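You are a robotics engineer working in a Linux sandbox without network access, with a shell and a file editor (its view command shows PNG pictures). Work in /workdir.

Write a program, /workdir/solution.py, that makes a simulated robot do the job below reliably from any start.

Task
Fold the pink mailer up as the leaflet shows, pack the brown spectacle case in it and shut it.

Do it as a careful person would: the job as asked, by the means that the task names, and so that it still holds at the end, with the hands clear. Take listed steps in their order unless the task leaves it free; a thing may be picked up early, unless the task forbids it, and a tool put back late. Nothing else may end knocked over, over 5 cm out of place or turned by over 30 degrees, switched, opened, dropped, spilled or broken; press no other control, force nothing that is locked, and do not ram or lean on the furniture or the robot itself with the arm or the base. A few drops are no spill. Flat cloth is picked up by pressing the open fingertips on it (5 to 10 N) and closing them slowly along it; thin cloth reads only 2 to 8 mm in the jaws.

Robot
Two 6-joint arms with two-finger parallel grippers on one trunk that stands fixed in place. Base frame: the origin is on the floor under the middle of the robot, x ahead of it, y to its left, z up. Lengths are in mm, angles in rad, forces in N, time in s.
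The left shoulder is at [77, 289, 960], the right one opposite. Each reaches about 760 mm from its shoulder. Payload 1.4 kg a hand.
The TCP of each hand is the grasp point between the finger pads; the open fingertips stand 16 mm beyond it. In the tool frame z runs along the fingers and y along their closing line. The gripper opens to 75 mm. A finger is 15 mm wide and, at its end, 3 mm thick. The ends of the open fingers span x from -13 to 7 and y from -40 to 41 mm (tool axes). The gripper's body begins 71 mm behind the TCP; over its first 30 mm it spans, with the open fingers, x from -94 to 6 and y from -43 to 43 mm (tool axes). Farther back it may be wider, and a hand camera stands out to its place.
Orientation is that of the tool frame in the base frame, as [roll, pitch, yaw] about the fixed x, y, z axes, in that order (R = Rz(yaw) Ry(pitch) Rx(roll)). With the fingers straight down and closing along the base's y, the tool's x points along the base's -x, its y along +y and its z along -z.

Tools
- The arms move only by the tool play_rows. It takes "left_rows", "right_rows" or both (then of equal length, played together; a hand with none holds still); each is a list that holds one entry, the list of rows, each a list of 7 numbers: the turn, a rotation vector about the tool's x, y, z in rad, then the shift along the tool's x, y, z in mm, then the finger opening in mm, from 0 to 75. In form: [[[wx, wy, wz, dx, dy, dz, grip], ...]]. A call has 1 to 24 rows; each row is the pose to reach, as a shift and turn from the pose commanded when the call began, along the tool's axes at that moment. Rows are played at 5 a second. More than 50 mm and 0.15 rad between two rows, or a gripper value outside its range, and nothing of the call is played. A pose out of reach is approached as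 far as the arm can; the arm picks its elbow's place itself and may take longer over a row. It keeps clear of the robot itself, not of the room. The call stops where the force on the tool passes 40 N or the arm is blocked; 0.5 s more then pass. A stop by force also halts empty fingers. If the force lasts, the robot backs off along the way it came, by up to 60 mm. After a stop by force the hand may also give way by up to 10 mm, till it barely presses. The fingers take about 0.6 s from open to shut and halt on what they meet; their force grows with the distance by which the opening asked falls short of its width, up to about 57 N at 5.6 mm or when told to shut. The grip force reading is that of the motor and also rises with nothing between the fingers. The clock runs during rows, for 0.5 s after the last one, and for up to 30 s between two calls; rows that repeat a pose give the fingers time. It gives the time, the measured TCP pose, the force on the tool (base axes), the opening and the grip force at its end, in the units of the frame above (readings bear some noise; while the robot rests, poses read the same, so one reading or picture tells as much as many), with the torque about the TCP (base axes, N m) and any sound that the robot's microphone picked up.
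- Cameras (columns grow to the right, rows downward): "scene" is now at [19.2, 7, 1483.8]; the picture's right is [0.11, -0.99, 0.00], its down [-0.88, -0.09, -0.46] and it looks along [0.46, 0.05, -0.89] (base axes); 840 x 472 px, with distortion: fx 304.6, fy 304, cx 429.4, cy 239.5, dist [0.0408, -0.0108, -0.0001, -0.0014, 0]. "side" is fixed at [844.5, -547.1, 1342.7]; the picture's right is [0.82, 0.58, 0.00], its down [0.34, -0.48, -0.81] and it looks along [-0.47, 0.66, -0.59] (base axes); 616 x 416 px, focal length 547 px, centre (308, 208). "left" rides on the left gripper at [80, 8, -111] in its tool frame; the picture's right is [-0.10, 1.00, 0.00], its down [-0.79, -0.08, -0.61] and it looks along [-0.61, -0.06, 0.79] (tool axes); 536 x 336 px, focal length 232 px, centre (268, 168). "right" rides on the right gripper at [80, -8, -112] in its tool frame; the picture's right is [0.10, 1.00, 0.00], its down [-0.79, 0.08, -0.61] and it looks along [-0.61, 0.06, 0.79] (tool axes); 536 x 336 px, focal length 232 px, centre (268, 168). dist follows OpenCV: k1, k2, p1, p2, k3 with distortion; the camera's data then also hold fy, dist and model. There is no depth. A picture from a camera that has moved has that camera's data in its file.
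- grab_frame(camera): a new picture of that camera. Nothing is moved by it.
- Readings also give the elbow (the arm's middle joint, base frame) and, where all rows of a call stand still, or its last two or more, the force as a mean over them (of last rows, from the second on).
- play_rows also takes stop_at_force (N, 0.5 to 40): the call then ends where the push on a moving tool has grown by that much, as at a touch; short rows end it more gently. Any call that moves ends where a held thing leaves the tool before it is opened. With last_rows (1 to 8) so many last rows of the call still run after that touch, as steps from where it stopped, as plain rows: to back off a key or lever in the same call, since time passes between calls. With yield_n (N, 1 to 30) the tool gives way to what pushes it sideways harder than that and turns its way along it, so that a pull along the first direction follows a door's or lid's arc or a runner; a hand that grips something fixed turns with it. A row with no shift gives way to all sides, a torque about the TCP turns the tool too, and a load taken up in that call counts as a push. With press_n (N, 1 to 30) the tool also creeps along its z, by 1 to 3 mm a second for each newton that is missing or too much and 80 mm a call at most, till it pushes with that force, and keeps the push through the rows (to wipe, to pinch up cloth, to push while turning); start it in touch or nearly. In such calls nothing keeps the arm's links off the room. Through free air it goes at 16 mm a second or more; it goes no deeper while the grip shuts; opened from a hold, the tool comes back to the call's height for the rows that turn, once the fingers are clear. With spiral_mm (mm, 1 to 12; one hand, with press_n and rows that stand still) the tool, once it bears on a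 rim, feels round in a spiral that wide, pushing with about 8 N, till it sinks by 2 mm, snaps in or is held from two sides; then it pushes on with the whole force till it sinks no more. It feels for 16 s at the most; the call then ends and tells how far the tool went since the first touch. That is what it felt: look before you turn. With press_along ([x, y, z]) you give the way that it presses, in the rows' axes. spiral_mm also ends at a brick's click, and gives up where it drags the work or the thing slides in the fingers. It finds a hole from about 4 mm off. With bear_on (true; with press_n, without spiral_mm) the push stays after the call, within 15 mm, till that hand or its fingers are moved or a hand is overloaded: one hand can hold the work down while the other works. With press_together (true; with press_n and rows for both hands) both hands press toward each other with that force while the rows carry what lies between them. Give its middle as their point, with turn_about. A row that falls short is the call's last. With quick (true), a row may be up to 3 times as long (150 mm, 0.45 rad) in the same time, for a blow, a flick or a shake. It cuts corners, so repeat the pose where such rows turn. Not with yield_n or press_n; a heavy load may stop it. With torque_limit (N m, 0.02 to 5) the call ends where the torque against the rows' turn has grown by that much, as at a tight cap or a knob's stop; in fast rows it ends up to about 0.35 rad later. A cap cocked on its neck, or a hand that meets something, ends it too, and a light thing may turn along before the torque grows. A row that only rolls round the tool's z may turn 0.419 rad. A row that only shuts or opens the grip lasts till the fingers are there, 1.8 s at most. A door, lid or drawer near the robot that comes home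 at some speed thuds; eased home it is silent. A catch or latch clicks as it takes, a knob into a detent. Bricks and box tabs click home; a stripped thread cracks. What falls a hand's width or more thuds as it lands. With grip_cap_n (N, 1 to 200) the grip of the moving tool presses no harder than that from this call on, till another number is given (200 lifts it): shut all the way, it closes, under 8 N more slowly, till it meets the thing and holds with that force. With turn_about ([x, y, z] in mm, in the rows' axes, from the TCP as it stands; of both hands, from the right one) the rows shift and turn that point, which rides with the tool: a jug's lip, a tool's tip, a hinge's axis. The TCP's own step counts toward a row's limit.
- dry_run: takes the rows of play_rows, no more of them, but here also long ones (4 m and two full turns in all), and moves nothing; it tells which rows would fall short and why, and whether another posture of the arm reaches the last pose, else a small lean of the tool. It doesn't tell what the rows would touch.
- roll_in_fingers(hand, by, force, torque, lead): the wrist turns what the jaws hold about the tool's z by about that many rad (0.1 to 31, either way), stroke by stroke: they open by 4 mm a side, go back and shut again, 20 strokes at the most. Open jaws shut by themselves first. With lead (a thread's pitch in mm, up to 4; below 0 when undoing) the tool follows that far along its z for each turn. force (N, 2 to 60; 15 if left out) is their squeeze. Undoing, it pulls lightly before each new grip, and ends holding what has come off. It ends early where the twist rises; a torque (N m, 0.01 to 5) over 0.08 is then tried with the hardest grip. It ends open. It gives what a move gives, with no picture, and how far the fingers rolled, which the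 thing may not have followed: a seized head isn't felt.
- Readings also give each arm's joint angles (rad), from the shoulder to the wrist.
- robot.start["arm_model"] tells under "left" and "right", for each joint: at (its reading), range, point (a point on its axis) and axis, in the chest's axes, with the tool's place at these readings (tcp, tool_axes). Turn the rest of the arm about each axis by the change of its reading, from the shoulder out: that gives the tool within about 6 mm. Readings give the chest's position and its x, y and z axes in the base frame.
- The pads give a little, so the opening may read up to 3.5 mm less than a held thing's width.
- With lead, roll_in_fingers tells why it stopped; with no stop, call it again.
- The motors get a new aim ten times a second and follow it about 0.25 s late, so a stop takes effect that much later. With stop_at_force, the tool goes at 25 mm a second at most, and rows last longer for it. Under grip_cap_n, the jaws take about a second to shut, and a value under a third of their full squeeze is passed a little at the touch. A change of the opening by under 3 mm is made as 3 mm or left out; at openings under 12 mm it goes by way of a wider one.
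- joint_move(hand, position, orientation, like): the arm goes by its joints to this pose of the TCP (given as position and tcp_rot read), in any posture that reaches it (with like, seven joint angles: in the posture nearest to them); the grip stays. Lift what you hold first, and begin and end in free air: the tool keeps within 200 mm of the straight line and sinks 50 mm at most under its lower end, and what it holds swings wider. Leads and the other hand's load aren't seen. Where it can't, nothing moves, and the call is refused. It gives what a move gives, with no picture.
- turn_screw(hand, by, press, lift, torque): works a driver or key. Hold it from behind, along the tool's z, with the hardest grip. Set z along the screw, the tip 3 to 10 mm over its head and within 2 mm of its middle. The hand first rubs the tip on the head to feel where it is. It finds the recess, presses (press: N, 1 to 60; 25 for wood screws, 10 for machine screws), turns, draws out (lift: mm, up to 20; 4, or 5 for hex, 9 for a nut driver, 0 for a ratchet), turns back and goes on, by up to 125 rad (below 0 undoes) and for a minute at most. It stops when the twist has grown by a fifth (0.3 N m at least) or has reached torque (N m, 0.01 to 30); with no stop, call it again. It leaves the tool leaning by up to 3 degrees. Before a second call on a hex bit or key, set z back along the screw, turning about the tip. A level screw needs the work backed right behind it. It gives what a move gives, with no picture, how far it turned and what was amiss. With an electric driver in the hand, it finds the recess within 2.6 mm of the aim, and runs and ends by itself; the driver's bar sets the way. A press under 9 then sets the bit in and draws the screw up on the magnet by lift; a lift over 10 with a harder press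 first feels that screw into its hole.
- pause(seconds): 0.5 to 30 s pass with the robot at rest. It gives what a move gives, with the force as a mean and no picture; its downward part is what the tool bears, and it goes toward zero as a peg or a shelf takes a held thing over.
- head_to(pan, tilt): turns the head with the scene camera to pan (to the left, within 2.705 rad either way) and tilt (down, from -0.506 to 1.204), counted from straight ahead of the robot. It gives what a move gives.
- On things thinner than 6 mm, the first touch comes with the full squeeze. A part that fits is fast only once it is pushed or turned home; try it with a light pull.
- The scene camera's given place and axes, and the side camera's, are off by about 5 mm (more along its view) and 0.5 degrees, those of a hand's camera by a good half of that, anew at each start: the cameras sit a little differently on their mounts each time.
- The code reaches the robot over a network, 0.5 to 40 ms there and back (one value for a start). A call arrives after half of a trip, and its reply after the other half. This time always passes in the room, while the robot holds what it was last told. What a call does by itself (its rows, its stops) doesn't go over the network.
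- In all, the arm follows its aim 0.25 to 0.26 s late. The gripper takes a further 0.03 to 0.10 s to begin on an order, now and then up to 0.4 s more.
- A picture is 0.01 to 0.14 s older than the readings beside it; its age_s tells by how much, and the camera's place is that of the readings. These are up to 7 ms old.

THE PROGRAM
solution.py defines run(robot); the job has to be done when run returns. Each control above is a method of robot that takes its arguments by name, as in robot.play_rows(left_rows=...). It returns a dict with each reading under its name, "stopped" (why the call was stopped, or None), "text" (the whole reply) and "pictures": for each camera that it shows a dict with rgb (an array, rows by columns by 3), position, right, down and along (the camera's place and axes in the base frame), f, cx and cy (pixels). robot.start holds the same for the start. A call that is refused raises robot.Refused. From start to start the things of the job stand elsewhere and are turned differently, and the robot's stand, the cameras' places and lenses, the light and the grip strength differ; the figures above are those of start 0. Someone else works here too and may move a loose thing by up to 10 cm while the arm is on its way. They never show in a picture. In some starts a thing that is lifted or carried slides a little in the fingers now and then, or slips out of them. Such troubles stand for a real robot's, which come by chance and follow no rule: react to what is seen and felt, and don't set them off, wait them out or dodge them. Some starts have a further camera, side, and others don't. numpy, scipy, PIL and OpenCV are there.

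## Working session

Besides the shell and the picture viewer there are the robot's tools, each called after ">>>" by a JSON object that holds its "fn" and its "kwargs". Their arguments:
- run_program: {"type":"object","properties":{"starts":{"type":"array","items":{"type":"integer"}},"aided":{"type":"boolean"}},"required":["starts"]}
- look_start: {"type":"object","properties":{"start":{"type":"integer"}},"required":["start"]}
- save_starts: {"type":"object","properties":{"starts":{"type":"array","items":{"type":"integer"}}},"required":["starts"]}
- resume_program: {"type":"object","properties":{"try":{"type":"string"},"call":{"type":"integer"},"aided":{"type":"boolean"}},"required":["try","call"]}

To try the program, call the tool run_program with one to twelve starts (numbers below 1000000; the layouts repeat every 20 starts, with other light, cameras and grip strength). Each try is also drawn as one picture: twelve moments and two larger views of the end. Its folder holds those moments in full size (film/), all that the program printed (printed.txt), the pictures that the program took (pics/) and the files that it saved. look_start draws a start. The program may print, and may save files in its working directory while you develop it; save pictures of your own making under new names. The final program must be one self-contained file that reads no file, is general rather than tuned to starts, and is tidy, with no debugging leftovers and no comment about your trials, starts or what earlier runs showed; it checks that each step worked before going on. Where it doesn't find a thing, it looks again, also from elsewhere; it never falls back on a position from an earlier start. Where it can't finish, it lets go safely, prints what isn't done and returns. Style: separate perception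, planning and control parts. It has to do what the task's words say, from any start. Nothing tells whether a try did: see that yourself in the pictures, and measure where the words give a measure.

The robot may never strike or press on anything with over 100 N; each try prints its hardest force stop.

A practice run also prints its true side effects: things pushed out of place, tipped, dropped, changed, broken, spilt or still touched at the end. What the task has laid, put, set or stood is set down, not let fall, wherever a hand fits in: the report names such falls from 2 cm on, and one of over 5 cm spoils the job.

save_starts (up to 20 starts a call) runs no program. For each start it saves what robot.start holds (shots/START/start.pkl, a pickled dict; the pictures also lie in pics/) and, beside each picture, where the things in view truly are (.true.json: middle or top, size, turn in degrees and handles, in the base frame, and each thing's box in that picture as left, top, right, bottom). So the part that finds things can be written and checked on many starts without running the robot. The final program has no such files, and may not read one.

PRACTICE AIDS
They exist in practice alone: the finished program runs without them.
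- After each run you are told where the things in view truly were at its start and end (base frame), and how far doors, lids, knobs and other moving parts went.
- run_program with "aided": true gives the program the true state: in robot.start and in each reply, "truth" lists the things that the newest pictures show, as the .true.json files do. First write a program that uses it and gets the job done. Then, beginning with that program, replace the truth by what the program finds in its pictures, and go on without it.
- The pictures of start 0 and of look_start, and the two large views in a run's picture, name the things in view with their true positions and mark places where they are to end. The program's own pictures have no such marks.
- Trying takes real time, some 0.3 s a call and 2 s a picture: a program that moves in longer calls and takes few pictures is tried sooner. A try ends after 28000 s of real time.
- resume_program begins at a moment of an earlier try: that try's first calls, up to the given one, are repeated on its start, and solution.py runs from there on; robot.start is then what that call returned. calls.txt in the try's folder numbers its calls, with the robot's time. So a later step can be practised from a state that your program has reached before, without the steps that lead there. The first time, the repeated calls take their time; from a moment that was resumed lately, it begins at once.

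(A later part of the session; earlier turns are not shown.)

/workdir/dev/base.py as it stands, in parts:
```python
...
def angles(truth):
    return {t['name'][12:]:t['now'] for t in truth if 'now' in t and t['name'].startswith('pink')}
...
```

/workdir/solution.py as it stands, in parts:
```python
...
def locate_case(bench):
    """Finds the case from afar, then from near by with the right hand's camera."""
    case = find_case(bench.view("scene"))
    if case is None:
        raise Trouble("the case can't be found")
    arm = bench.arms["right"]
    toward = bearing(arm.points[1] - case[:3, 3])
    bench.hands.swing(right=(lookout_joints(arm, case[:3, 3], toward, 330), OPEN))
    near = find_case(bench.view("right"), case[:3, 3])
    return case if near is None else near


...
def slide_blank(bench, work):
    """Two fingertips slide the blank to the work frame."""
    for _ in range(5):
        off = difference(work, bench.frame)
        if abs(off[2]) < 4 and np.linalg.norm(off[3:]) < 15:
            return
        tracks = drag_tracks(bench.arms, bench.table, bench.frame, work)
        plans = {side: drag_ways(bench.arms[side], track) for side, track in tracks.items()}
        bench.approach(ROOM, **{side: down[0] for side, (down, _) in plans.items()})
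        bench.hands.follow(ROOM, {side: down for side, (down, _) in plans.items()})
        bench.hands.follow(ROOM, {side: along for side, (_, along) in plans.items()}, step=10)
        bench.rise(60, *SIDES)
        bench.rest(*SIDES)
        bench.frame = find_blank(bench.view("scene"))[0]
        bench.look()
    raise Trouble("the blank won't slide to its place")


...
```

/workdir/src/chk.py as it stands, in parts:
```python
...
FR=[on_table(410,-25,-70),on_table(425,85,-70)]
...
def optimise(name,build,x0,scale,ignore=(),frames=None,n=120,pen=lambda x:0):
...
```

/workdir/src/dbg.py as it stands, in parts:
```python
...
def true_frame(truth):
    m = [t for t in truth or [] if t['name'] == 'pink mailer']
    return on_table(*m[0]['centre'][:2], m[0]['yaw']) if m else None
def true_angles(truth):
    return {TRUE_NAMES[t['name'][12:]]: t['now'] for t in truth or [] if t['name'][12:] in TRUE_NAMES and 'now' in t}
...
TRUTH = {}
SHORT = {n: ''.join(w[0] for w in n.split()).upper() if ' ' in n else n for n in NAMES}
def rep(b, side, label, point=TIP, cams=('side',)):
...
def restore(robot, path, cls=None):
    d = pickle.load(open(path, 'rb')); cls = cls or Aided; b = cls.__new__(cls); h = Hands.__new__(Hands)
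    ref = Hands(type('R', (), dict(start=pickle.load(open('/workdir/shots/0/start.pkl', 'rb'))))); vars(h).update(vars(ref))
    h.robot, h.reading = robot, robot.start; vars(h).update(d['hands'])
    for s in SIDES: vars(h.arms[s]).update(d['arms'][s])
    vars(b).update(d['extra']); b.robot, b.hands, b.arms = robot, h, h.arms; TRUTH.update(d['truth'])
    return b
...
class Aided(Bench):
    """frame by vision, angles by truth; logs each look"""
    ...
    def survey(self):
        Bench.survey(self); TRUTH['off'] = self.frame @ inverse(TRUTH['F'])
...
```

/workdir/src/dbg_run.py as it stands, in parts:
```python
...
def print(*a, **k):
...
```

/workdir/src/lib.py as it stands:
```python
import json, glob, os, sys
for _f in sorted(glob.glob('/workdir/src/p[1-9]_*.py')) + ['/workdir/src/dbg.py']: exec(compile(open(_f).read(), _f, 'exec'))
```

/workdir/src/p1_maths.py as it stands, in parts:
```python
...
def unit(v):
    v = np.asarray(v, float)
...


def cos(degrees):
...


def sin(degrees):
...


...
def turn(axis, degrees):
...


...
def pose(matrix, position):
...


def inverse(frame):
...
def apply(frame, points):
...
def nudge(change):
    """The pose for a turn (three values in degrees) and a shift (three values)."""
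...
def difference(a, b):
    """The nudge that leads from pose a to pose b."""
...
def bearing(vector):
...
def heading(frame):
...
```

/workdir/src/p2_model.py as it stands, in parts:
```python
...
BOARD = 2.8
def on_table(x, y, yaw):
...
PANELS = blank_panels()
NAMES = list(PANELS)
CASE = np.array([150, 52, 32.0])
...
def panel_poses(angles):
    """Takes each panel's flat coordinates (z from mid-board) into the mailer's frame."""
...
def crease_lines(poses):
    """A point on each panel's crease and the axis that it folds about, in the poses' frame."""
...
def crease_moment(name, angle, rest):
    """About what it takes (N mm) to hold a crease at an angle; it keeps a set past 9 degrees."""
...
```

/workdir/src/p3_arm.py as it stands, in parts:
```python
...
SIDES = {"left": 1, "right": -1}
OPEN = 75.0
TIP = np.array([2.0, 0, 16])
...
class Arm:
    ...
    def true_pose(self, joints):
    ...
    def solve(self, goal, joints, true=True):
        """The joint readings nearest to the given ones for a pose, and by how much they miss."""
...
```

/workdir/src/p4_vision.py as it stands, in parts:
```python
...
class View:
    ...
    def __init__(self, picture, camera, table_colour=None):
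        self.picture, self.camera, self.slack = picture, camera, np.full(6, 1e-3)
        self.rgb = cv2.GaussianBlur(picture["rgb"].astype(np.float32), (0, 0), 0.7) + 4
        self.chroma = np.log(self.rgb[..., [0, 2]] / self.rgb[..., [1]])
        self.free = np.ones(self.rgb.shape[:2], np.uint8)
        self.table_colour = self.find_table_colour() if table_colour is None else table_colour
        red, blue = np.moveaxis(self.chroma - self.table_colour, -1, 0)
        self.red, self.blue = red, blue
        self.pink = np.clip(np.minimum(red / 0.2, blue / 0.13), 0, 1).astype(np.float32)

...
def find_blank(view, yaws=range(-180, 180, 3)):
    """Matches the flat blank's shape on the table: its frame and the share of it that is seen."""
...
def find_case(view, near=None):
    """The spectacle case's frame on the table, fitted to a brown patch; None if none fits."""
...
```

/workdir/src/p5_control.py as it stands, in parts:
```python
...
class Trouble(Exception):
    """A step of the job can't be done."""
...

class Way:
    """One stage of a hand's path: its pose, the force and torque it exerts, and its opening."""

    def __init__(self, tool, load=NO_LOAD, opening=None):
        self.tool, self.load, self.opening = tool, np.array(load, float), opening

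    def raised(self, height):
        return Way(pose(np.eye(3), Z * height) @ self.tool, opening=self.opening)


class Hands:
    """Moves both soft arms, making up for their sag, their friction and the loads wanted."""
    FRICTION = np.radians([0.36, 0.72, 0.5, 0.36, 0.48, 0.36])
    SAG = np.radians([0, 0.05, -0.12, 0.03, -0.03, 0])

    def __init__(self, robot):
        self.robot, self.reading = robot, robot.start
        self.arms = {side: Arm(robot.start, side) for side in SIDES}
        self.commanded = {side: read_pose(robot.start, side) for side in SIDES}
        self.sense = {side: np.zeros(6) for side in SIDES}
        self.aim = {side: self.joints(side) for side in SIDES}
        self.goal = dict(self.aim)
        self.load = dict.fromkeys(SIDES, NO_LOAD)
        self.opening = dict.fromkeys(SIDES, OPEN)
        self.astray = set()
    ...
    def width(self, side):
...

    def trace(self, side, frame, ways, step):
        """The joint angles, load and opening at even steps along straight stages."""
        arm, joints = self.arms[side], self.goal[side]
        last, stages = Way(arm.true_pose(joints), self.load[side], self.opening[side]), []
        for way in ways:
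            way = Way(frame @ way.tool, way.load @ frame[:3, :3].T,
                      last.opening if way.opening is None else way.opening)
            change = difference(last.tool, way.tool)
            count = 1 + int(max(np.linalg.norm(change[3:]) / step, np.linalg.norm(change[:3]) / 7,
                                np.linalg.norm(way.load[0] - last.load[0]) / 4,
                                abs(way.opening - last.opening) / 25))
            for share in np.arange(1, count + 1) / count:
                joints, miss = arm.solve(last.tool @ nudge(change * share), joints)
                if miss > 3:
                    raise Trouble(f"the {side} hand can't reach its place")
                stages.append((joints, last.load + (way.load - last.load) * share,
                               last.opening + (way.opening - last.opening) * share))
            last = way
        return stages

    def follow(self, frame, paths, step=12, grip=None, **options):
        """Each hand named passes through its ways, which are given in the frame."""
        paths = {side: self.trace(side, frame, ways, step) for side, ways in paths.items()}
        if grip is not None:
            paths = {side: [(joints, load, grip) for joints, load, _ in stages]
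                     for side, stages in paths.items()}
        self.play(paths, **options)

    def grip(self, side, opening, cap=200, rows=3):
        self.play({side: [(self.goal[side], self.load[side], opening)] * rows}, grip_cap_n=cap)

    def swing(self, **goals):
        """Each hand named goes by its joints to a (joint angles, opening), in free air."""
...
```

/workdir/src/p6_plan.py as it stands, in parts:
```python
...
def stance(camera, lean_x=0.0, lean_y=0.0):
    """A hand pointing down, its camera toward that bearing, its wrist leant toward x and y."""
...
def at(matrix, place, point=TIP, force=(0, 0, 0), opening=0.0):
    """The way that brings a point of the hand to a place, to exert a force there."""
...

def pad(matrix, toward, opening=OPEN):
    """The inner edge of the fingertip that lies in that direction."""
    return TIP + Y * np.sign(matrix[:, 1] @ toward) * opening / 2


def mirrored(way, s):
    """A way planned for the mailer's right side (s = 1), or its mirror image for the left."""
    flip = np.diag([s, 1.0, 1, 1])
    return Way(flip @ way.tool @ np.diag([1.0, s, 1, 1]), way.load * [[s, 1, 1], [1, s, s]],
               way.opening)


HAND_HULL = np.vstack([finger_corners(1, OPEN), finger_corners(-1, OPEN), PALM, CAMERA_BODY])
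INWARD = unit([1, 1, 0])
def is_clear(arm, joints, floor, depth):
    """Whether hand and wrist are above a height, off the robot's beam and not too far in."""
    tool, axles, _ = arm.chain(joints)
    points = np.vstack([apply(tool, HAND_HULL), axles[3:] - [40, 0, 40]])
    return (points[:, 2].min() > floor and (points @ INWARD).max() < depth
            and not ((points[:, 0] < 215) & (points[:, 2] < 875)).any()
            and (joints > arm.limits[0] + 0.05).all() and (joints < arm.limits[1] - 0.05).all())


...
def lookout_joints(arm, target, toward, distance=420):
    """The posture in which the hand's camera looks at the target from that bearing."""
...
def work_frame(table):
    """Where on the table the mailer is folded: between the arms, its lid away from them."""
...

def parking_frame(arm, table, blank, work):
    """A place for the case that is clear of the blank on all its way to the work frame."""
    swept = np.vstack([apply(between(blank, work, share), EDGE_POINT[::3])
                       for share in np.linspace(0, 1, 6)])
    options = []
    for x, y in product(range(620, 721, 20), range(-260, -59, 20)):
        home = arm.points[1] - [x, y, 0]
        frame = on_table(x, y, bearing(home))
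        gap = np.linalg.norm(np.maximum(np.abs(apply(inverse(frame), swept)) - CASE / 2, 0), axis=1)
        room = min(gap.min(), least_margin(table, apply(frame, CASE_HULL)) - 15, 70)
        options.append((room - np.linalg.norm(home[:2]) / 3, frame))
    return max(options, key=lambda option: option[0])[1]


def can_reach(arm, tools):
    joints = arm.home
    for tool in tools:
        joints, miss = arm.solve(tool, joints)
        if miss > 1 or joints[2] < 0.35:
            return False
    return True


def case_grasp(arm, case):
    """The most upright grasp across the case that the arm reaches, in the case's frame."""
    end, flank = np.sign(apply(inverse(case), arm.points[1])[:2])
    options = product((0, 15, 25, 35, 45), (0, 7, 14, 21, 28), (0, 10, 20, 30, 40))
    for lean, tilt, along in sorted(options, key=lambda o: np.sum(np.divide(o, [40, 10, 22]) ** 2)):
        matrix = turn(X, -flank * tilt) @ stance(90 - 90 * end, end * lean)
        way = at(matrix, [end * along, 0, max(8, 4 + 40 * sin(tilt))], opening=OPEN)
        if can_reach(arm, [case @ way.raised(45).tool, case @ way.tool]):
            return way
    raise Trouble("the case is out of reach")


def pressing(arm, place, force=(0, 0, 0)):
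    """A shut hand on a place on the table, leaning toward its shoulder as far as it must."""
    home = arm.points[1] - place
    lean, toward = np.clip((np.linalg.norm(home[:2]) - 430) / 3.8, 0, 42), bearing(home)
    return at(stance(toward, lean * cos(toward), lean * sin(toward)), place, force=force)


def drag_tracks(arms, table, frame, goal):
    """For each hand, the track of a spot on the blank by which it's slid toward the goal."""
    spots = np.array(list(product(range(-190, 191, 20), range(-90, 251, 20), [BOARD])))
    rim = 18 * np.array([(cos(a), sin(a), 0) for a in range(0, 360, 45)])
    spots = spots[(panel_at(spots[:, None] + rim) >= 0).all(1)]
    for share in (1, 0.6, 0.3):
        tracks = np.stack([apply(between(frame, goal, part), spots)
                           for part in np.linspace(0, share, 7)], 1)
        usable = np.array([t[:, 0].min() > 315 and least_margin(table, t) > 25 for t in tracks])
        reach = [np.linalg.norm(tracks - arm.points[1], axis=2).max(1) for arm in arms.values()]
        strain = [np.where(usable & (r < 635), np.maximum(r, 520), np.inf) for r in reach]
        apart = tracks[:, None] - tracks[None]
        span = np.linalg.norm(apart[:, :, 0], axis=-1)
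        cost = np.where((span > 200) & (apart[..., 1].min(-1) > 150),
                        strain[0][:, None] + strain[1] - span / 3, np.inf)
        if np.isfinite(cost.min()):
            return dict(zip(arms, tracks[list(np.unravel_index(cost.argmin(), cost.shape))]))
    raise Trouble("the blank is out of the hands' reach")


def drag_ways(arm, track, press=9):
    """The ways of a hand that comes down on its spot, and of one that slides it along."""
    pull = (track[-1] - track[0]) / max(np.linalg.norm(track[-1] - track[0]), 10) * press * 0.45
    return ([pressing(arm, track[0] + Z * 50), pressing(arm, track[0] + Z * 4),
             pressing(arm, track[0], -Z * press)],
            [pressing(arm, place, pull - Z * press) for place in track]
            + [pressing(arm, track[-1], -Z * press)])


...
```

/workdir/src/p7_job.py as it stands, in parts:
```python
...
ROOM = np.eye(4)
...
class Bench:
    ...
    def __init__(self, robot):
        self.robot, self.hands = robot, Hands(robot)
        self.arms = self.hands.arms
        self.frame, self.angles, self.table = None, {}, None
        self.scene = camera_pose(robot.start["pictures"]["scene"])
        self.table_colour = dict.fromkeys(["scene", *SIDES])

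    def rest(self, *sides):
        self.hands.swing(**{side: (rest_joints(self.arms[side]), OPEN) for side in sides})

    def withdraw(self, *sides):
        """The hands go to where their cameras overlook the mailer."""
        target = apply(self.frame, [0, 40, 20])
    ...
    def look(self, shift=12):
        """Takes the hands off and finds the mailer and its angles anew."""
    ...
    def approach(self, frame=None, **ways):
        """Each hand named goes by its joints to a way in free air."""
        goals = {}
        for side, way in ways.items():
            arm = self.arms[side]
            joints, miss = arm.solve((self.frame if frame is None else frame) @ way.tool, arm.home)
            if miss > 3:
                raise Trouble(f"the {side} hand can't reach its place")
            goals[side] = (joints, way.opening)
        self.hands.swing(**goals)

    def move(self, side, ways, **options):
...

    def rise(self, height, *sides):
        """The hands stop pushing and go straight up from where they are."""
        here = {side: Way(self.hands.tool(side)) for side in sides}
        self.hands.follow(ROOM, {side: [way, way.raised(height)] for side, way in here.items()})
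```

```bash
cd /workdir/src; python3 - <<'E'
s=open('p5_control.py').read()
a=s.index('class Way:');b=s.index('class Hands:')
s=s[:a]+'''class Way:
    """One stage of a hand's path: its pose, its opening, and the force that a point of it exerts.

    drive is the direction in which it has to push harder if that point lags behind.
    """

    def __init__(self, tool, opening=None, point=TIP, force=(0, 0, 0), drive=(0, 0, 0)):
        self.tool, self.opening, self.point = tool, opening, point
        self.force, self.drive = np.array(force, float), np.array(drive, float)

    def place(self):
        return apply(self.tool, self.point)

    def shifted(self, shift):
        return Way(pose(np.eye(3), shift) @ self.tool, self.opening, self.point)

    def raised(self, height):
        return self.shifted(Z * height)

    def pushing(self, more):
        return Way(self.tool, self.opening, self.point, self.force + more, self.drive)


'''+s[b:]
a=s.index('    def trace(');b=s.index('    def follow(')
s=s[:a]+'''    def trace(self, side, frame, ways, step):
        """The joint angles, load and opening at even steps along straight stages."""
        arm, joints = self.arms[side], self.goal[side]
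        last, stages = (arm.true_pose(joints), self.load[side], self.opening[side]), []
        for way in ways:
            tool, force = frame @ way.tool, frame[:3, :3] @ way.force
            load = np.array([force, np.cross(tool[:3, :3] @ way.point, force)])
            opening = last[2] if way.opening is None else way.opening
            change = difference(last[0], tool)
            count = 1 + int(max(np.linalg.norm(change[3:]) / step, np.linalg.norm(change[:3]) / 7,
                                np.linalg.norm(force - last[1][0]) / 4, abs(opening - last[2]) / 25))
            for share in np.arange(1, count + 1) / count:
                joints, miss = arm.solve(last[0] @ nudge(change * share), joints)
                if miss > 3:
                    raise Trouble(f"the {side} hand can't reach its place")
                stages.append((joints, last[1] + (load - last[1]) * share,
                               last[2] + (opening - last[2]) * share))
            last = (tool, load, opening)
        return stages

'''+s[b:]
s=s.replace('''    def grip(self''','''    def drive(self, frame, paths, step=6, most=14):
        """Follows the ways one by one, pushing harder or less hard by how far each hand lags."""
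        extra = dict.fromkeys(paths, 0.0)
        for ways in zip(*paths.values()):
            ways = dict(zip(paths, ways))
            self.follow(frame, {side: [way.pushing(way.drive * extra[side])]
                                for side, way in ways.items()}, step)
            for side, way in ways.items():
                lag = (way.place() - apply(inverse(frame) @ self.tool(side), way.point)) @ way.drive
                extra[side] = np.clip(extra[side] + 0.22 * lag, -way.force @ way.drive, most)
                self.on_step(side, frame, way, extra[side])

    def on_step(self, *a): pass

    def grip(self''')
open('p5_control.py','w').write(s)

s=open('p6_plan.py').read()
a=s.index('def at(');b=s.index('def pad(')
s=s[:a]+'''def at(matrix, place, point=TIP, opening=0.0, **push):
    """The way that brings a point of the hand to a place."""
    return Way(pose(matrix, np.asarray(place, float) - matrix @ point), opening, point, **push)


'''+s[b:]
a=s.index('def mirrored(way');b=s.index('HAND_HULL')
s=s[:a]+s[b:]
s=s.replace('''            and not ((points[:, 0] < 215) & (points[:, 2] < 875)).any()
''','''            and not ((points[:, 0] < 215) & (points[:, 2] < 875)).any()
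            and np.linalg.norm(points[:, :2], axis=1).min() > 190
''').replace("off the robot's beam and","off the robot's body and")
a=s.index('def parking_frame');b=s.index('def can_reach')
s=s[:a]+s[b:]
a=s.index('def case_grasp');b=s.index('def drag_tracks')
s=s[:a]+'''def case_grasp(arm, case):
    """The most upright grasp across the case that the arm reaches, in the case's frame, or None."""
    end, flank = np.sign(apply(inverse(case), arm.points[1])[:2])
    options = product((0, 10, 20, 30), (0, 5, 10), (0, 10, 20))
    for lean, tilt, along in sorted(options, key=lambda o: np.sum(np.divide(o, [25, 7, 15]) ** 2)):
        matrix = turn(X, -flank * tilt) @ stance(90 - 90 * end, end * lean)
        way = at(matrix, [end * along, 0, 5 + 40 * sin(tilt)], opening=OPEN)
        if can_reach(arm, [case @ way.raised(60).tool, case @ way.tool]):
            return way
    return None


def pressing(arm, place, **push):
    """A shut hand on a place near the table, leaning toward its shoulder as far as it must."""
    home = arm.points[1] - place
    lean, toward = np.clip((np.linalg.norm(home[:2]) - 430) / 3.8, 0, 50), bearing(home)
    return at(stance(toward, lean * cos(toward), lean * sin(toward)), place, **push)


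'''+s[b:]
s=s.replace("np.linspace(0, share, 7)","np.linspace(0, share, 9)")
a=s.index('def drag_ways')
s=s[:a]+'''def drag_ways(arm, track, press):
    """The ways of a hand that comes down on a spot, and of one that slides it along a track."""
    down, length = -Z * press, np.linalg.norm(track[-1] - track[0])
    drive = (track[-1] - track[0]) / max(length, 10)
    return ([pressing(arm, track[0] + Z * 50), pressing(arm, track[0] + Z * 4),
             pressing(arm, track[0], force=down)],
            [pressing(arm, place, force=down + 0.5 * press * drive, drive=drive)
             for place in [*track, track[-1]]])


def lift_landing(crease, out, width, camera, lean):
    """Open fingers astride a flap: one comes down just inside its crease, one beyond its edge.

    The wrist leans along the crease, toward the camera's side.
    """
    matrix = turn(np.cross(out, Z), -4.5) @ stance(camera, lean * cos(camera), lean * sin(camera))
    inset = min(20, OPEN - 3 - width)
    opening = min(width + inset + 5, OPEN)
    way = at(matrix, np.array([*crease, BOARD]) - out * inset, pad(matrix, -out, opening), opening)
    return [way.raised(80), way.raised(12), way.raised(4), way.pushing(-Z * 15)]


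def lift_ways(landed, out, angle):
    """The hand pivots on the inner fingertip, so that the outer one takes the flap's edge up."""
    def way(tilt, press):
        return at(turn(np.cross(out, Z), tilt) @ landed.tool[:3, :3], landed.place(), landed.point,
                  landed.opening, force=-Z * press)

    return ([way(-1.5, 19), way(-0.5, 19)], [way(tilt, 19) for tilt in np.linspace(1, angle, 9)],
            [way(15, 5), way(15, 0).raised(50)])


def through(keys, step=16):
    """Rows of numbers filled in between, so that the first one changes by a step at most."""
    keys = np.array(keys, float)
    rows = [keys[0]]
    for a, b in zip(keys, keys[1:]):
        count = max(1, int(np.ceil(abs(b[0] - a[0]) / step)))
        rows += [a + (b - a) * (k + 1) / count for k in range(count)]
    return rows


def folding(rests, folds, panel, spot, matrix, point=TIP, opening=0.0):
    """The way that holds creases at the given angles by pushing on a spot of a panel's outside."""
    poses = panel_poses({**rests, **folds})
    frame, (creases, axes) = poses[NAMES.index(panel)], crease_lines(poses)
    place = apply(frame, [*spot, -BOARD / 2])
    levers = [np.cross(axes[j], place - creases[j]) for j in map(NAMES.index, folds)]
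    moments = [crease_moment(name, angle, rests.get(name, 0)) for name, angle in folds.items()]
    force = np.linalg.lstsq(levers, moments, rcond=None)[0]
    return at(matrix, place, point, opening, force=force, drive=frame[:3, 2])


def rolling(rests, folds, panel, edge, matrix, opening, back=False):
    """A finger that takes a panel along by its edge and rolls over that onto its face.

    It's the pad of the outer finger that pushes, or else the back of the inner one.
    """
    out, frame = PANELS[panel][2], panel_poses({**rests, **folds})[NAMES.index(panel)]
    facing = Y * np.sign(matrix[:, 1] @ -out)
    tip = TIP + facing * (opening / 2 + 2.5 if back else -opening / 2)
    shank = tip - Z * 11 + facing * 2.5 * back
    if matrix @ (tip - shank) @ frame[:3, 2] > 0:
        return folding(rests, folds, panel, edge - out[:2] * 11, matrix, tip, opening)
    way = folding(rests, folds, panel, edge, matrix, shank, opening)
    slant = np.degrees(np.arccos(np.clip(matrix @ facing @ frame[:3, 2], -1, 1)))
    bite = np.linalg.norm(way.force) * np.tan(np.radians(np.clip(slant - 35, 0, 45))) + 3 * sin(slant)
    return way.pushing(-frame[:3, :3] @ out * bite)
'''
open('p6_plan.py','w').write(s)
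E
cat > /tmp/d4.py <<'E'
exec(open('/workdir/src/chk.py').read())
FR[:]=[on_table(418,-25,-68),on_table(425,90,-72)]
def front(x):
    camH,hlx,hly,hx,hy,cam,lx,ly1,ly2,dx=x
    hold=at(stance(camH,hlx,hly),[hx,min(hy,25),2.8]);st=[];px=min(hx+np.clip(dx,-45,45),80)
    for a,ly in((20,min(ly1,-10)),(60,ly1),(110,ly2),(150,ly2)):
        w=dict(right=rolling({'front':20},{'front':a},'front',np.array([px,-108.]),stance(cam,lx,ly),20))
        if a<140:w['left']=hold
        st.append((w,{'front':a,'back':77,'lid':3,'left wing':19,'right wing':19}))
    return st
def back(x):
    camH,hlx,hly,hx,cam,lx,ly1,ly2=x
    hold=at(stance(camH,hlx,hly),[np.clip(hx,-60,-25),-20,2.8]);st=[]
    for a,r,l,ly in((20,70,-52,0),(45,70,lx,ly1),(75,70,lx,ly1),(120,70,lx,ly2),(152,70,lx,ly2)):
        w=dict(left=at(stance(cam,l,ly),[-72,56.5+r*cos(a)+6*sin(a),r*sin(a)-6*cos(a)]))
        if a<125:w['right']=hold
        st.append((w,{'front':20,'back':a+(12 if a<50 else 0),'lid':4,'left wing':40}))
    return st
if sys.argv[1]=='f':
    for x0 in([184,-25,-10,20,20,0,28,-15,-15,42],[220,-30,0,0,20,-20,25,-20,-20,42]): optimise('front',front,x0,[20,8,8,15,5,12,8,8,8,10],('r:front',),n=160)
else:
    for x0 in([12,14,-33,-25,240,-60,10,10],): optimise('back',back,x0,[20,8,8,15,15,8,8,8],('l:lid','l:left wing','l:back'),n=160)
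E
(timeout 550 python3 /tmp/d4.py f > /tmp/f.txt 2>&1 &) ; timeout 550 python3 /tmp/d4.py b; sleep 20; cat /tmp/f.txt
```

```text
== back [12, 8, -33, -23, 233, -57, 11, 9] 5
  (418,-25,-68) ltab=15@0 l:lid=-9@0 l:tuck=5@0 l:left wing=-18@0 rtab=22@0 l:back=8@2
  (425,90,-72) ltab=15@0 l:lid=-9@0 l:tuck=5@0 l:left wing=-18@0 rtab=22@0 l:back=8@2
== front [189, -33, -9, 39, 27, 7, 34, -27, -43, 34] 9
  (418,-25,-68) rlim=19@2 r:front=-2@3 arms=19@2
  (425,90,-72) r:front=-2@3 arms=19@2
== front [192, -33, -13, 5, 32, -8, 32, -35, -41, 58] 1
  (418,-25,-68) rlim=15@0 rtab=21@0 r:front=-3@0 arms=16@2 l:front=3@2
  (425,90,-72) rtab=21@0 r:front=-3@0 arms=16@2 l:front=3@2
```

```bash
cd /workdir/src; python3 - <<'E'
s=open('p6_plan.py').read()
s=s.replace('''def folding(rests, folds, panel, spot, matrix, point=TIP, opening=0.0):
    """The way that holds creases at the given angles by pushing on a spot of a panel's outside."""''','''def folding(rests, folds, panel, spot, matrix, point=TIP, opening=0.0, slant=0.0):
    """The way that holds creases at the given angles by pushing on a spot of a panel's outside.

    The push leans toward the crease by the slant.
    """''')
s=s.replace('''    return at(matrix, place, point, opening, force=force, drive=frame[:3, 2])
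''','''    inward = -frame[:3, :3] @ PANELS[panel][2] * np.tan(np.radians(slant))
    return at(matrix, place, point, opening, force=force + inward * np.linalg.norm(force),
              drive=frame[:3, 2] + inward)
''')
a=s.index('def rolling(')
s=s[:a]+'''def rolling(rests, folds, panel, edge, matrix, opening, slant=0.0, back=False):
    """A finger that takes a panel along by its edge and rolls over that onto its face.

    It's the pad of the outer finger that pushes, or else the back of the inner one.
    """
    out, frame = PANELS[panel][2], panel_poses({**rests, **folds})[NAMES.index(panel)]
    facing = Y * np.sign(matrix[:, 1] @ -out)
    tip = TIP + facing * (opening / 2 + 2.5 if back else -opening / 2)
    shank = tip - Z * 11 + facing * 2.5 * back
    if matrix @ (tip - shank) @ frame[:3, 2] > 0:
        return folding(rests, folds, panel, edge - out[:2] * 11, matrix, tip, opening, slant)
    askew = np.degrees(np.arccos(np.clip(matrix @ facing @ frame[:3, 2], -1, 1)))
    way = folding(rests, folds, panel, edge, matrix, shank, opening, np.clip(askew - 35, 0, 45))
    return way.pushing(-frame[:3, :3] @ out * 2.5 * sin(askew))


def holding(place, force, *lean):
    """A shut hand that comes down on the base to keep it from sliding."""
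    way = at(stance(*lean), [*place, BOARD])
    return [way.shifted(-way.tool[:3, 2] * 90), way.raised(14), way.raised(4), way.pushing(-Z * force)]


def front_wall_ways(rests, angles):
    def way(angle):
        lean = np.interp(angle, [60, 110], [-27, -43])
        return rolling(rests, {"front": angle}, "front", np.array([72, -108.0]),
                       stance(7, 34, lean), 20, np.interp(angle, [110, 125, 160], [15, 32, 10]))

    return [way(angle) for angle in angles]


def back_wall_ways(rests, angles):
    def way(angle):
        return folding(rests, {"back": angle}, "back", (-70, 125), stance(233, -57, 10),
                       slant=np.interp(angle, [60, 110, 130, 160], [0, 30, 32, 10]))

    return [way(angle) for angle in angles]
'''
open('p6_plan.py','w').write(s)

s=open('p7_job.py').read()
s=s.replace('''        self.frame, self.angles, self.table = None, {}, None
''','''        self.frame, self.angles, self.table, self.watching = None, {}, None, set()
''')
s=s.replace('''    def rest(self, *sides):
''','''    def rest(self, *sides):
        self.watching -= set(sides)
''')
s=s.replace('''                            for side in sides})

    def view''','''                            for side in sides})
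        self.watching |= set(sides)

    def view''')
s=s.replace('''        goals = {}
        for side, way in ways.items():''','''        if self.watching - set(ways):
            self.rest(*self.watching - set(ways))
        self.watching, goals = set(), {}
        for side, way in ways.items():''')
s=s.replace('''    def rise(self, height, *sides):''','''    def drive(self, side, ways, **options):
        self.hands.drive(self.frame, {side: ways}, **options)

    def hold(self, side, ways):
        self.approach(**{side: ways[0]})
        self.move(side, ways[1:])

    def here(self, side, point=TIP):
        """The way that a hand has truly come to."""
        return Way(inverse(self.frame) @ self.hands.tool(side), self.hands.opening[side], point)

    def let_go(self, side, length=90):
        """The hand stops pushing and backs off, up at first and then along its own axis."""
        way = self.here(side)
        self.move(side, [way, way.raised(8), way.raised(8).shifted(-way.tool[:3, 2] * length)])

    def rise(self, height, *sides):''')
open('p7_job.py','w').write(s)
s=open('p4_vision.py').read()
s=s.replace('''.astype(np.float32)

    def project''','''.astype(np.float32)
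        dark = (self.rgb[..., 1] < 0.4 * np.percentile(self.rgb[..., 1], 90)) & (red < 0.15)
        dark = cv2.morphologyEx(dark.astype(np.uint8), cv2.MORPH_OPEN, np.ones((5, 5)))
        self.free[cv2.dilate(dark, np.ones((3, 3))) > 0] = 0

    def project''')
open('p4_vision.py','w').write(s)
E
cat > p8_steps.py <<'E'


# ------------------------------------------------------------------ the job


def locate_case(bench):
    """Finds the case from afar, then from near by with the right hand's camera."""
    bench.rest(*SIDES)
    case = find_case(bench.view("scene"))
    if case is None:
        raise Trouble("the case can't be found")
    arm = bench.arms["right"]
    toward = bearing(arm.points[1] - case[:3, 3])
    bench.hands.swing(right=(lookout_joints(arm, case[:3, 3], toward, 360), OPEN))
    near = find_case(bench.view("right"), case[:3, 3])
    return case if near is None else near


def slide_case(bench, goal):
    """A fingertip on its top slides the case to a place on the table."""
    arm = bench.arms["right"]
    for _ in range(4):
        case = locate_case(bench)
        shift = (goal - case[:3, 3]) * [1, 1, 0]
        print('case', case[:2, 3].round(), round(heading(case)), 'goal', goal[:2].round(), TRUTH['C']['centre'], TRUTH['C']['yaw'], TRUTH['C']['tilt'])
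        if np.linalg.norm(shift) < 25:
            return
        home, ahead = apply(inverse(case), arm.points[1]), unit(shift) @ case[:3, :3]
        spot = apply(case, [35 * unit(home)[0], -4 * ahead[1], CASE[2]])
        down, along = drag_ways(arm, np.linspace(spot, spot + shift, 9), 8)
        bench.approach(ROOM, right=down[0])
        bench.hands.follow(ROOM, {"right": down})
        bench.hands.drive(ROOM, {"right": along}, step=10)
        bench.rise(50, "right")
    raise Trouble("the case won't slide to its place")


def slide_blank(bench, work):
    """Two fingertips slide the blank to the work frame."""
    for _ in range(5):
        off = difference(work, bench.frame)
        if abs(off[2]) < 4 and np.linalg.norm(off[3:]) < 15:
            return
        tracks = drag_tracks(bench.arms, bench.table, bench.frame, work)
        plans = {side: drag_ways(bench.arms[side], track, 9) for side, track in tracks.items()}
        bench.approach(ROOM, **{side: down[0] for side, (down, _) in plans.items()})
        bench.hands.follow(ROOM, {side: down for side, (down, _) in plans.items()})
        bench.hands.drive(ROOM, {side: along for side, (_, along) in plans.items()}, step=10)
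        bench.rise(60, *SIDES)
        bench.rest(*SIDES)
        bench.frame = find_blank(bench.view("scene"))[0]
        bench.look()
    raise Trouble("the blank won't slide to its place")


def lift_flap(bench, side, crease, out, width, camera, lean, angle):
    landing = lift_landing(crease, out, width, camera, lean)
    bench.hold(side, landing)
    rep(bench, side, 'land', landing[0].point, cams=())
    ready, up, off = lift_ways(bench.here(side, landing[0].point), out, angle)
    bench.move(side, ready)
    bench.hands.grip(side, 0, 12, 6)
    rep(bench, side, 'clamp', pad(landing[0].tool[:3, :3], out, bench.hands.width(side)), cams=())
    bench.move(side, up, grip=0, step=2)
    rep(bench, side, 'up', cams=())
    bench.hands.grip(side, OPEN)
    bench.move(side, off, grip=OPEN)
    bench.look()


def raise_back_wall(bench):
    rests = bench.angles
    hold = holding((-25, -22), 23, 12, 8, -33)
    flat = at(hold[-1].tool[:3, :3], [-25, -92, BOARD])
    bench.hold("right", [flat.raised(80), flat.raised(22), flat.raised(4), flat.pushing(-Z * 6)])
    rep(bench, 'right', 'seesaw', cams=('side',))
    under = at(stance(233, -57, 10), [-70, 120, 14])
    bench.hold("left", [under.shifted([-110, 0, 70]), under.shifted([-100, 0, 0]), under, under.raised(24)])
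    rep(bench, 'left', 'under', cams=('side', 'left'))
    bench.move("right", [flat, flat.raised(35), hold[-1].raised(35), *hold[1:]])
    rep(bench, 'right', 'hold', cams=('side', 'left'))
    bench.drive("left", back_wall_ways(rests, [40, 52, 64, 76, 88, 100, 110, 118, 124, 126]))
    rep(bench, 'left', 'mid', cams=('side', 'left'))
    bench.let_go("right", 130)
    bench.drive("left", back_wall_ways(rests, [134, 142, 150, 156, 158, 158]))
    rep(bench, 'left', 'end', cams=('side', 'left'))
    back = back_wall_ways({**rests, "back": 80}, [140, 120, 100, 80])
    bench.move("left", [*back, back[-1].shifted([0, 20, 0]), back[-1].shifted([-130, 30, 30])])
    bench.look()


def raise_front_wall(bench):
    rests = bench.angles
    ways = front_wall_ways(rests, np.r_[np.linspace(rests["front"], 110, 8), 118, 122])
    bench.hold("left", holding((38, 25), 20, 189, -33, -9))
    bench.hold("right", [ways[0].shifted([0, -30, 70]), ways[0].shifted([0, -14, 3]), ways[0].shifted([0, -3, 0])])
    rep(bench, 'right', 'at', ways[0].point, cams=('side', 'right'))
    bench.drive("right", ways)
    rep(bench, 'right', 'mid', cams=('side', 'right'))
    bench.let_go("left")
    bench.drive("right", front_wall_ways(rests, [130, 140, 148, 154, 154]))
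    rep(bench, 'right', 'end', cams=('side', 'right'))
    back = front_wall_ways({**rests, "front": 79}, [140, 120, 100, 79])
    bench.move("right", [*back, back[-1].shifted([0, -15, 5]), back[-1].shifted([20, -25, 70])])
    bench.look()
E
cat >> dbg.py <<'E'
def _on_step(h, side, frame, way, extra):
    if not TRUTH.get('verbose'): return
    t = h.reading.get('truth'); A = TRUTH.setdefault('A', {}); old = dict(A); A.update(true_angles(t))
    if true_frame(t) is not None: TRUTH['F'] = true_frame(t)
    p = apply(inverse(frame) @ h.tool(side), way.point)
    print(f"  {side[0]}", p.round(0), 'err', (p - way.place()).round(0), f'F{np.linalg.norm(way.force):.0f}{extra:+.0f}', 'box', difference(frame, TRUTH['off'] @ TRUTH['F'])[2:5].round(0), ' '.join(f'{SHORT[k]}={v:.0f}' for k, v in A.items() if abs(v - old.get(k, 0)) > .7))
Hands.on_step = _on_step
E
cat > x_a.py <<'E'
def run(robot):
    b = Aided(robot); b.survey()
    try:
        work = work_frame(b.table); print('work', work[:2, 3])
        slide_case(b, apply(work, [314, 104, 0]))
        slide_blank(b, work)
        for k in range(3):
            if b.angles.get('front', 0) < 15: lift_flap(b, 'left', (-40, -56.5), -Y, 51.5, 180, 20, 36)
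        lift_flap(b, 'left', (-149.5, 0), -X, 57, 270, 12, 45)
        lift_flap(b, 'right', (149.5, 0), X, 57, 270, 15, 45)
        TRUTH['verbose'] = 1
        raise_back_wall(b)
        raise_front_wall(b)
    except Trouble as e: print('TROUBLE', e)
E
./mk x_a.py
```

```text
(no output)
```

>>> {"fn": "run_program", "kwargs": {"starts": [0,6], "aided": true}}

```text
start 0: the program ran to its end; ended at 343 s after 207 calls; force stops 1, the hardest at 40 N; side effects: none; picture: runs/023_start0/film.png
truly, at the start (base frame, mm): pink mailer middle [401.0, 27.0, 741.0], turned -80.0 degrees; brown spectacle case middle [606.0, -123.0, 756.0], turned -175.0 degrees; pink mailer inside top [405.0, 28.0, 743.0], turned -80.0 degrees; pink mailer left front ear middle [301.0, 131.0, 741.0], turned to -0.0 degrees (shut 90.0, open 0.0); pink mailer left outer wall middle [380.0, 149.0, 741.0], turned to -0.0 degrees (shut 90.0, open 0.0); pink mailer front wall middle [321.0, 13.0, 741.0], turned to 0.0 degrees (shut 90.0, open 0.0); pink mailer left wall top middle [375.0, 178.0, 741.0], turned to 0.0 degrees (shut 90.0, open 0.0); pink mailer left inner wall middle [370.0, 206.0, 741.0], turned to 0.0 degrees (shut 90.0, open 0.0); pink mailer right front ear middle [342.0, -105.0, 741.0], turned to -0.0 degrees (shut 90.0, open 0.0); pink mailer left back ear middle [460.0, 159.0, 741.0], turned to 0.0 degrees (shut 90.0, open 0.0); pink mailer right wall top middle [428.0, -123.0, 741.0], turned to 0.0 degrees (shut 90.0, open 0.0); pink mailer right outer wall middle [423.0, -95.0, 741.0], turned to -0.0 degrees (shut 90.0, open 0.0); pink mailer back wall middle [482.0, 41.0, 741.0], turned to -0.0 degrees (shut 90.0, open 0.0); pink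 mailer right inner wall middle [433.0, -151.0, 741.0], turned to 0.0 degrees (shut 90.0, open 0.0); pink mailer left lid wing middle [544.0, 159.0, 741.0], turned to 0.0 degrees (shut 90.0, open 0.0); pink mailer right back ear middle [501.0, -77.0, 741.0], turned to 0.0 degrees (shut 90.0, open 0.0)
truly, at the end (base frame, mm): pink mailer middle [411.0, -15.0, 742.0], turned -71.0 degrees; brown spectacle case middle [620.0, -301.0, 756.0], turned 173.0 degrees; pink mailer inside top [415.0, -14.0, 743.0], turned -71.0 degrees; pink mailer right front ear middle [375.0, -154.0, 742.0], turned to 0.0 degrees (shut 90.0, open 0.0); pink mailer right inner wall middle [471.0, -185.0, 749.0], turned to 17.4 degrees (shut 90.0, open 0.0); pink mailer right wall top middle [462.0, -159.0, 742.0], turned to 0.1 degrees (shut 90.0, open 0.0); pink mailer right outer wall middle [452.0, -132.0, 742.0], turned to 0.0 degrees (shut 90.0, open 0.0); pink mailer left inner wall middle [352.0, 155.0, 749.0], turned to 17.1 degrees (shut 90.0, open 0.0); pink mailer front wall middle [334.0, -42.0, 742.0], turned to 0.7 degrees (shut 90.0, open 0.0); pink mailer left wall top middle [361.0, 129.0, 742.0], turned to 0.3 degrees (shut 90.0, open 0.0); pink mailer right back ear middle [527.0, -101.0, 742.0], turned to 0.0 degrees (shut 90.0, open 0.0); pink mailer left outer wall middle [370.0, 102.0, 742.0], turned to 0.0 degrees (shut 90.0, open 0.0); pink mailer left back ear middle [448.0, 125.0, 742.0], turned to 0.1 degrees (shut 90.0, open 0.0); pink mailer left front ear middle [295.0, 71.0, 742.0], turned to 0.1 degrees (shut 90.0, open 0.0); pink mailer left lid wing middle [531.0, 139.0, 742.0], turned to 0.0 degrees (shut 90.0, open 0.0); pink mailer back wall middle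 [489.0, 12.0, 742.0], turned to -0.3 degrees (shut 90.0, open 0.0)
truly, parts that move: pink mailer left front ear turns from 90 (shut) to 0 (open) degrees: -0 at the start, -0 to 0.1 on the way, 0.1 at the end; pink mailer left outer wall turns from 90 (shut) to 0 (open) degrees: -0 at the start, -0.1 to 0.1 on the way, 0 at the end; pink mailer front wall turns from 90 (shut) to 0 (open) degrees: 0 at the start, 0 to 2.1 on the way, 0.7 at the end; pink mailer left wall top turns from 90 (shut) to 0 (open) degrees: 0 at the start, -0.1 to 3.8 on the way, 0.3 at the end; pink mailer left inner wall turns from 90 (shut) to 0 (open) degrees: 0 at the start, -0.1 to 43.2 on the way, 17.1 at the end; pink mailer right front ear turns from 90 (shut) to 0 (open) degrees: -0 at the start, -0 to -0 on the way, 0 at the end; pink mailer left back ear turns from 90 (shut) to 0 (open) degrees: 0 at the start, 0 to 0.1 on the way, 0.1 at the end; pink mailer right wall top turns from 90 (shut) to 0 (open) degrees: 0 at the start, -0.1 to 6.8 on the way, 0.1 at the end

start 6: the program ran to its end; ended at 178 s after 105 calls; force stops 0; side effects: none; picture: runs/023_start6/film.png
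truly, at the start (base frame, mm): pink mailer middle [375.0, 155.0, 741.0], turned -53.0 degrees; brown spectacle case middle [625.0, 82.0, 756.0], turned -34.0 degrees; pink mailer inside top [379.0, 157.0, 743.0], turned -53.0 degrees; pink mailer left wall top middle [283.0, 277.0, 741.0], turned to 0.0 degrees (shut 90.0, open 0.0); pink mailer left outer wall middle [301.0, 254.0, 741.0], turned to -0.0 degrees (shut 90.0, open 0.0); pink mailer left inner wall middle [266.0, 300.0, 741.0], turned to 0.0 degrees (shut 90.0, open 0.0); pink mailer left front ear middle [239.0, 202.0, 741.0], turned to -0.0 degrees (shut 90.0, open 0.0); pink mailer left back ear middle [368.0, 299.0, 741.0], turned to 0.0 degrees (shut 90.0, open 0.0); pink mailer front wall middle [310.0, 106.0, 741.0], turned to 0.0 degrees (shut 90.0, open 0.0); pink mailer back wall middle [441.0, 204.0, 741.0], turned to -0.0 degrees (shut 90.0, open 0.0); pink mailer left lid wing middle [443.0, 338.0, 741.0], turned to 0.0 degrees (shut 90.0, open 0.0); pink mailer lid middle [505.0, 253.0, 741.0], turned to -0.0 degrees (shut 90.0, open 0.0); pink mailer right outer wall middle [450.0, 56.0, 741.0], turned to -0.0 degrees (shut 90.0, open 0.0); pink mailer right front ear middle [383.0, 11.0, 741.0], turned to -0.0 degrees (shut 90.0, open 0.0); pink mailer right back ear middle [512.0, 108.0, 741.0], turned to 0.0 degrees (shut 90.0, open 0.0); pink mailer tuck flap middle [567.0, 299.0, 741.0], turned to -0.0 degrees (shut 90.0, open 0.0)
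truly, at the end (base frame, mm): pink mailer middle [375.0, 155.0, 741.0], turned -53.0 degrees; brown spectacle case middle [625.0, 82.0, 756.0], turned -34.0 degrees; pink mailer inside top [379.0, 157.0, 743.0], turned -53.0 degrees; pink mailer right inner wall middle [484.0, 10.0, 741.0], turned to 0.0 degrees (shut 90.0, open 0.0); pink mailer right wall top middle [467.0, 33.0, 741.0], turned to 0.0 degrees (shut 90.0, open 0.0); pink mailer left inner wall middle [266.0, 300.0, 741.0], turned to 0.0 degrees (shut 90.0, open 0.0); pink mailer left wall top middle [283.0, 277.0, 741.0], turned to 0.0 degrees (shut 90.0, open 0.0); pink mailer right outer wall middle [450.0, 56.0, 741.0], turned to -0.0 degrees (shut 90.0, open 0.0); pink mailer right front ear middle [383.0, 11.0, 741.0], turned to -0.0 degrees (shut 90.0, open 0.0); pink mailer left outer wall middle [301.0, 254.0, 741.0], turned to -0.0 degrees (shut 90.0, open 0.0); pink mailer left back ear middle [368.0, 299.0, 741.0], turned to 0.0 degrees (shut 90.0, open 0.0); pink mailer right back ear middle [512.0, 108.0, 741.0], turned to 0.0 degrees (shut 90.0, open 0.0); pink mailer left front ear middle [239.0, 202.0, 741.0], turned to -0.0 degrees (shut 90.0, open 0.0); pink mailer left lid wing middle [443.0, 338.0, 741.0], turned to 0.0 degrees (shut 90.0, open 0.0); pink mailer right lid wing middle [570.0, 169.0, 741.0], turned to 0.0 degrees (shut 90.0, open 0.0); pink mailer back wall middle [441.0, 204.0, 741.0], turned to -0.0 degrees (shut 90.0, open 0.0)
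truly, parts that move: pink mailer left wall top turns from 90 (shut) to 0 (open) degrees: 0 at the start, 0 to 0 on the way, 0 at the end; pink mailer left outer wall turns from 90 (shut) to 0 (open) degrees: -0 at the start, -0 to -0 on the way, -0 at the end; pink mailer left inner wall turns from 90 (shut) to 0 (open) degrees: 0 at the start, 0 to 0 on the way, 0 at the end; pink mailer left front ear turns from 90 (shut) to 0 (open) degrees: -0 at the start, -0 to -0 on the way, -0 at the end; pink mailer left back ear turns from 90 (shut) to 0 (open) degrees: 0 at the start, 0 to 0 on the way, 0 at the end; pink mailer front wall turns from 90 (shut) to 0 (open) degrees: 0 at the start, 0 to 0 on the way, 0 at the end; pink mailer back wall turns from 90 (shut) to 0 (open) degrees: -0 at the start, -0 to -0 on the way, -0 at the end; pink mailer left lid wing turns from 90 (shut) to 0 (open) degrees: 0 at the start, 0 to 0 on the way, 0 at the end
```

```bash
cd /workdir/runs; head -32 023_start0/out.txt | cut -c1-170; cat 023_start6/out.txt
```

```text
calibrated [8, 8] 1.17
work [425. -20.]
case [ 617. -108.] 8 goal [ 630. -279.] [606.0, -123.0, 756.0] -175.0 0
case [ 632. -286.] -5 goal [ 630. -279.] [620.0, -301.0, 756.0] 173.0 0
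LOOK1 t114 at 424,-11,-71 moved [ 1.  3. -1.] vs [-0.  1. -1.] 0.93 
land    l t122 tip [-44. -43.   3.] err [-4. -6. -0.] rot 3 f [-1.  2. 18.] w74/0N box [ 0. -1.  1.] 
clamp   l t129 tip [ -45. -112.   -1.] err [-2. -0. -0.] rot 1 f [-1.  1. 19.] w64/8N box [ 0. -0. -0.] 
up      l t134 tip [-44. -61.   9.] err [ -1.  12. -14.] rot 3 f [-1.  1. 13.] w29/0N box [ 0. -1. -2.] 
LOOK2 t140 at 421,-11,-71 moved [ 0. -0. -3.] vs [-0.  0. -2.] 0.93 
land    l t148 tip [-44. -41.   3.] err [-4. -4.  0.] rot 2 f [-1.  5. 19.] w74/0N box [ 0. -0.  2.] 
clamp   l t155 tip [ -45. -113.   -1.] err [-2. -2. -1.] rot 2 f [-0. -1. 19.] w67/11N box [ 0. -1. -0.] 
up      l t161 tip [-47. -53.   2.] err [ -3.  19. -22.] rot 4 f [ 1.  1. 12.] w0/22N box [ 0. -1. -7.] front=2
LOOK3 t168 at 413,-13,-70 moved [ 0. -1. -8.] vs [ 0.  1. -1.] 0.95 front=2
land    l t176 tip [-43. -43.   3.] err [-3. -6. -0.] rot 3 f [-2.  4. 18.] w74/0N box [-0. -1.  1.] front=2
clamp   l t184 tip [ -44. -113.   -0.] err [-1. -1. -0.] rot 1 f [-0. -0. 19.] w64/10N box [-0. -1. -1.] front=2
up      l t189 tip [-43. -60.   9.] err [ -0.  14. -15.] rot 3 f [ 1.  2. 14.] w24/0N box [-0. -1. -3.] 
LOOK4 t195 at 409,-14,-70 moved [ 0. -1. -4.] vs [ 0.  0. -1.] 0.93 
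land    l t204 tip [-139.   -3.    3.] err [-5. -3. -0.] rot 2 f [ 3. -1. 20.] w74/0N box [-0. -0.  1.] 
clamp   l t212 tip [-214.   -3.   -1.] err [-3. -0.  1.] rot 2 f [ 0. -0. 22.] w68/8N box [-0. -4.  0.] 
up      l t217 tip [-170.   -3.   19.] err [-3. -0. -9.] rot 0 f [-2.  0. 17.] w49/9N box [-0.  1.  1.] LI=43 LT=4
LOOK5 t224 at 411,-17,-70 moved [1. 4. 0.] vs [-0.  0. -1.] 0.93 LI=17
land    r t232 tip [136.  -5.  -1.] err [ 1. -5. -4.] rot 2 f [-4. -1. 17.] w74/0N box [ 0. -0.  1.] LI=17
clamp   r t240 tip [208.  -6.  -5.] err [ 1. -0.  0.] rot 1 f [-0.  1. 18.] w69/10N box [0. 1. 1.] LI=17
up      r t244 tip [165.  -4.  17.] err [ 2.  1. -7.] rot 1 f [ 3.  2. 16.] w49/5N box [ 0. -3.  2.] LI=17 RI=42 RT=7
LOOK6 t251 at 409,-10,-70 moved [-1. -7.  1.] vs [-0.  0. -1.] 0.94 LI=17 RI=17
seesaw  r t260 tip [-24. -98.   2.] err [ 1. -6. -1.] rot 1 f [ 0. -3. 10.] w0/44N box [0. 0. 0.] LI=17 RI=17
  !! None ['the left forearm leant on something, up to 6 N']
under   l t268 tip [-69. 119.  36.] err [ 1. -1. -2.] rot 0 f [ 1.  1. -2.] w0/44N box [0. 0. 0.] LI=17 RI=17
hold    r t272 tip [-18. -35.  -6.] err [  7. -13.  -9.] rot 3 f [ 1. -5. 26.] w0/44N box [0. 1. 1.] LI=17 RI=17
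  l [-64.  99.  53.] err [  6. -11.   9.] F4-3 box [0. 1. 1.] 
  l [-67.  91.  57.] err [ 3. -8.  3.] F5-5 box [0. 1. 1.] 
  l [-69.  82.  62.] err [ 1. -6. -0.] F5-5 box [0. 1. 1.] 
calibrated [8, 6] 0.82
work [425.  90.]
case [634.  85.] -32 goal [ 630. -169.] [625.0, 82.0, 756.0] -34.0 0
case [635.  85.] -32 goal [ 630. -169.] [625.0, 82.0, 756.0] -34.0 0
case [634.  85.] -32 goal [ 630. -169.] [625.0, 82.0, 756.0] -34.0 0
case [635.  85.] -32 goal [ 630. -169.] [625.0, 82.0, 756.0] -34.0 0
TROUBLE the case won't slide to its place
```

```bash
cd /workdir/src; cat > rs.sh <<'E'
#!/bin/bash
# usage: rs.sh run_dir look_number -> call number to resume at
python3 - "$1" "$2" <<'P'
import sys,re
d='/workdir/runs/'+sys.argv[1];t=[l for l in open(d+'/out.txt') if l.startswith(f'LOOK{sys.argv[2]} ')][0];t=float(re.search(r' t(\d+)',t).group(1))
L=[l.split() for l in open(d+'/calls.txt') if l[0].isdigit()];c=[l for l in L if abs(float(l[1])-t)<.8 and l[3]=='grab_frame'];print(c[-1][0])
P
E
chmod +x rs.sh; ./rs.sh 023_start0 1; cat > x_b.py <<'E'
def run(robot):
    b = restore(robot, '/workdir/runs/023_start0/s01.pkl'); side = 'left'; out = -Y
    landing = lift_landing((-40, -56.5), out, 51.5, 180, 20)
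    pt = lambda s=1: pad(landing[0].tool[:3, :3], out * s, b.hands.width(side))
    b.hold(side, landing)
    ready, up, off = lift_ways(b.here(side, landing[0].point), out, 9)
    b.move(side, ready)
    b.hands.grip(side, 0, 12, 6); rep(b, side, 'clamp', pt(), cams=(side,))
    for k in range(0, 6):
        b.move(side, up[k:k + 1], grip=0, step=2); rep(b, side, 'up', pt(), cams=(side,) if k in (1, 4) else ())
E
./mk x_b.py
```

```text
77
```

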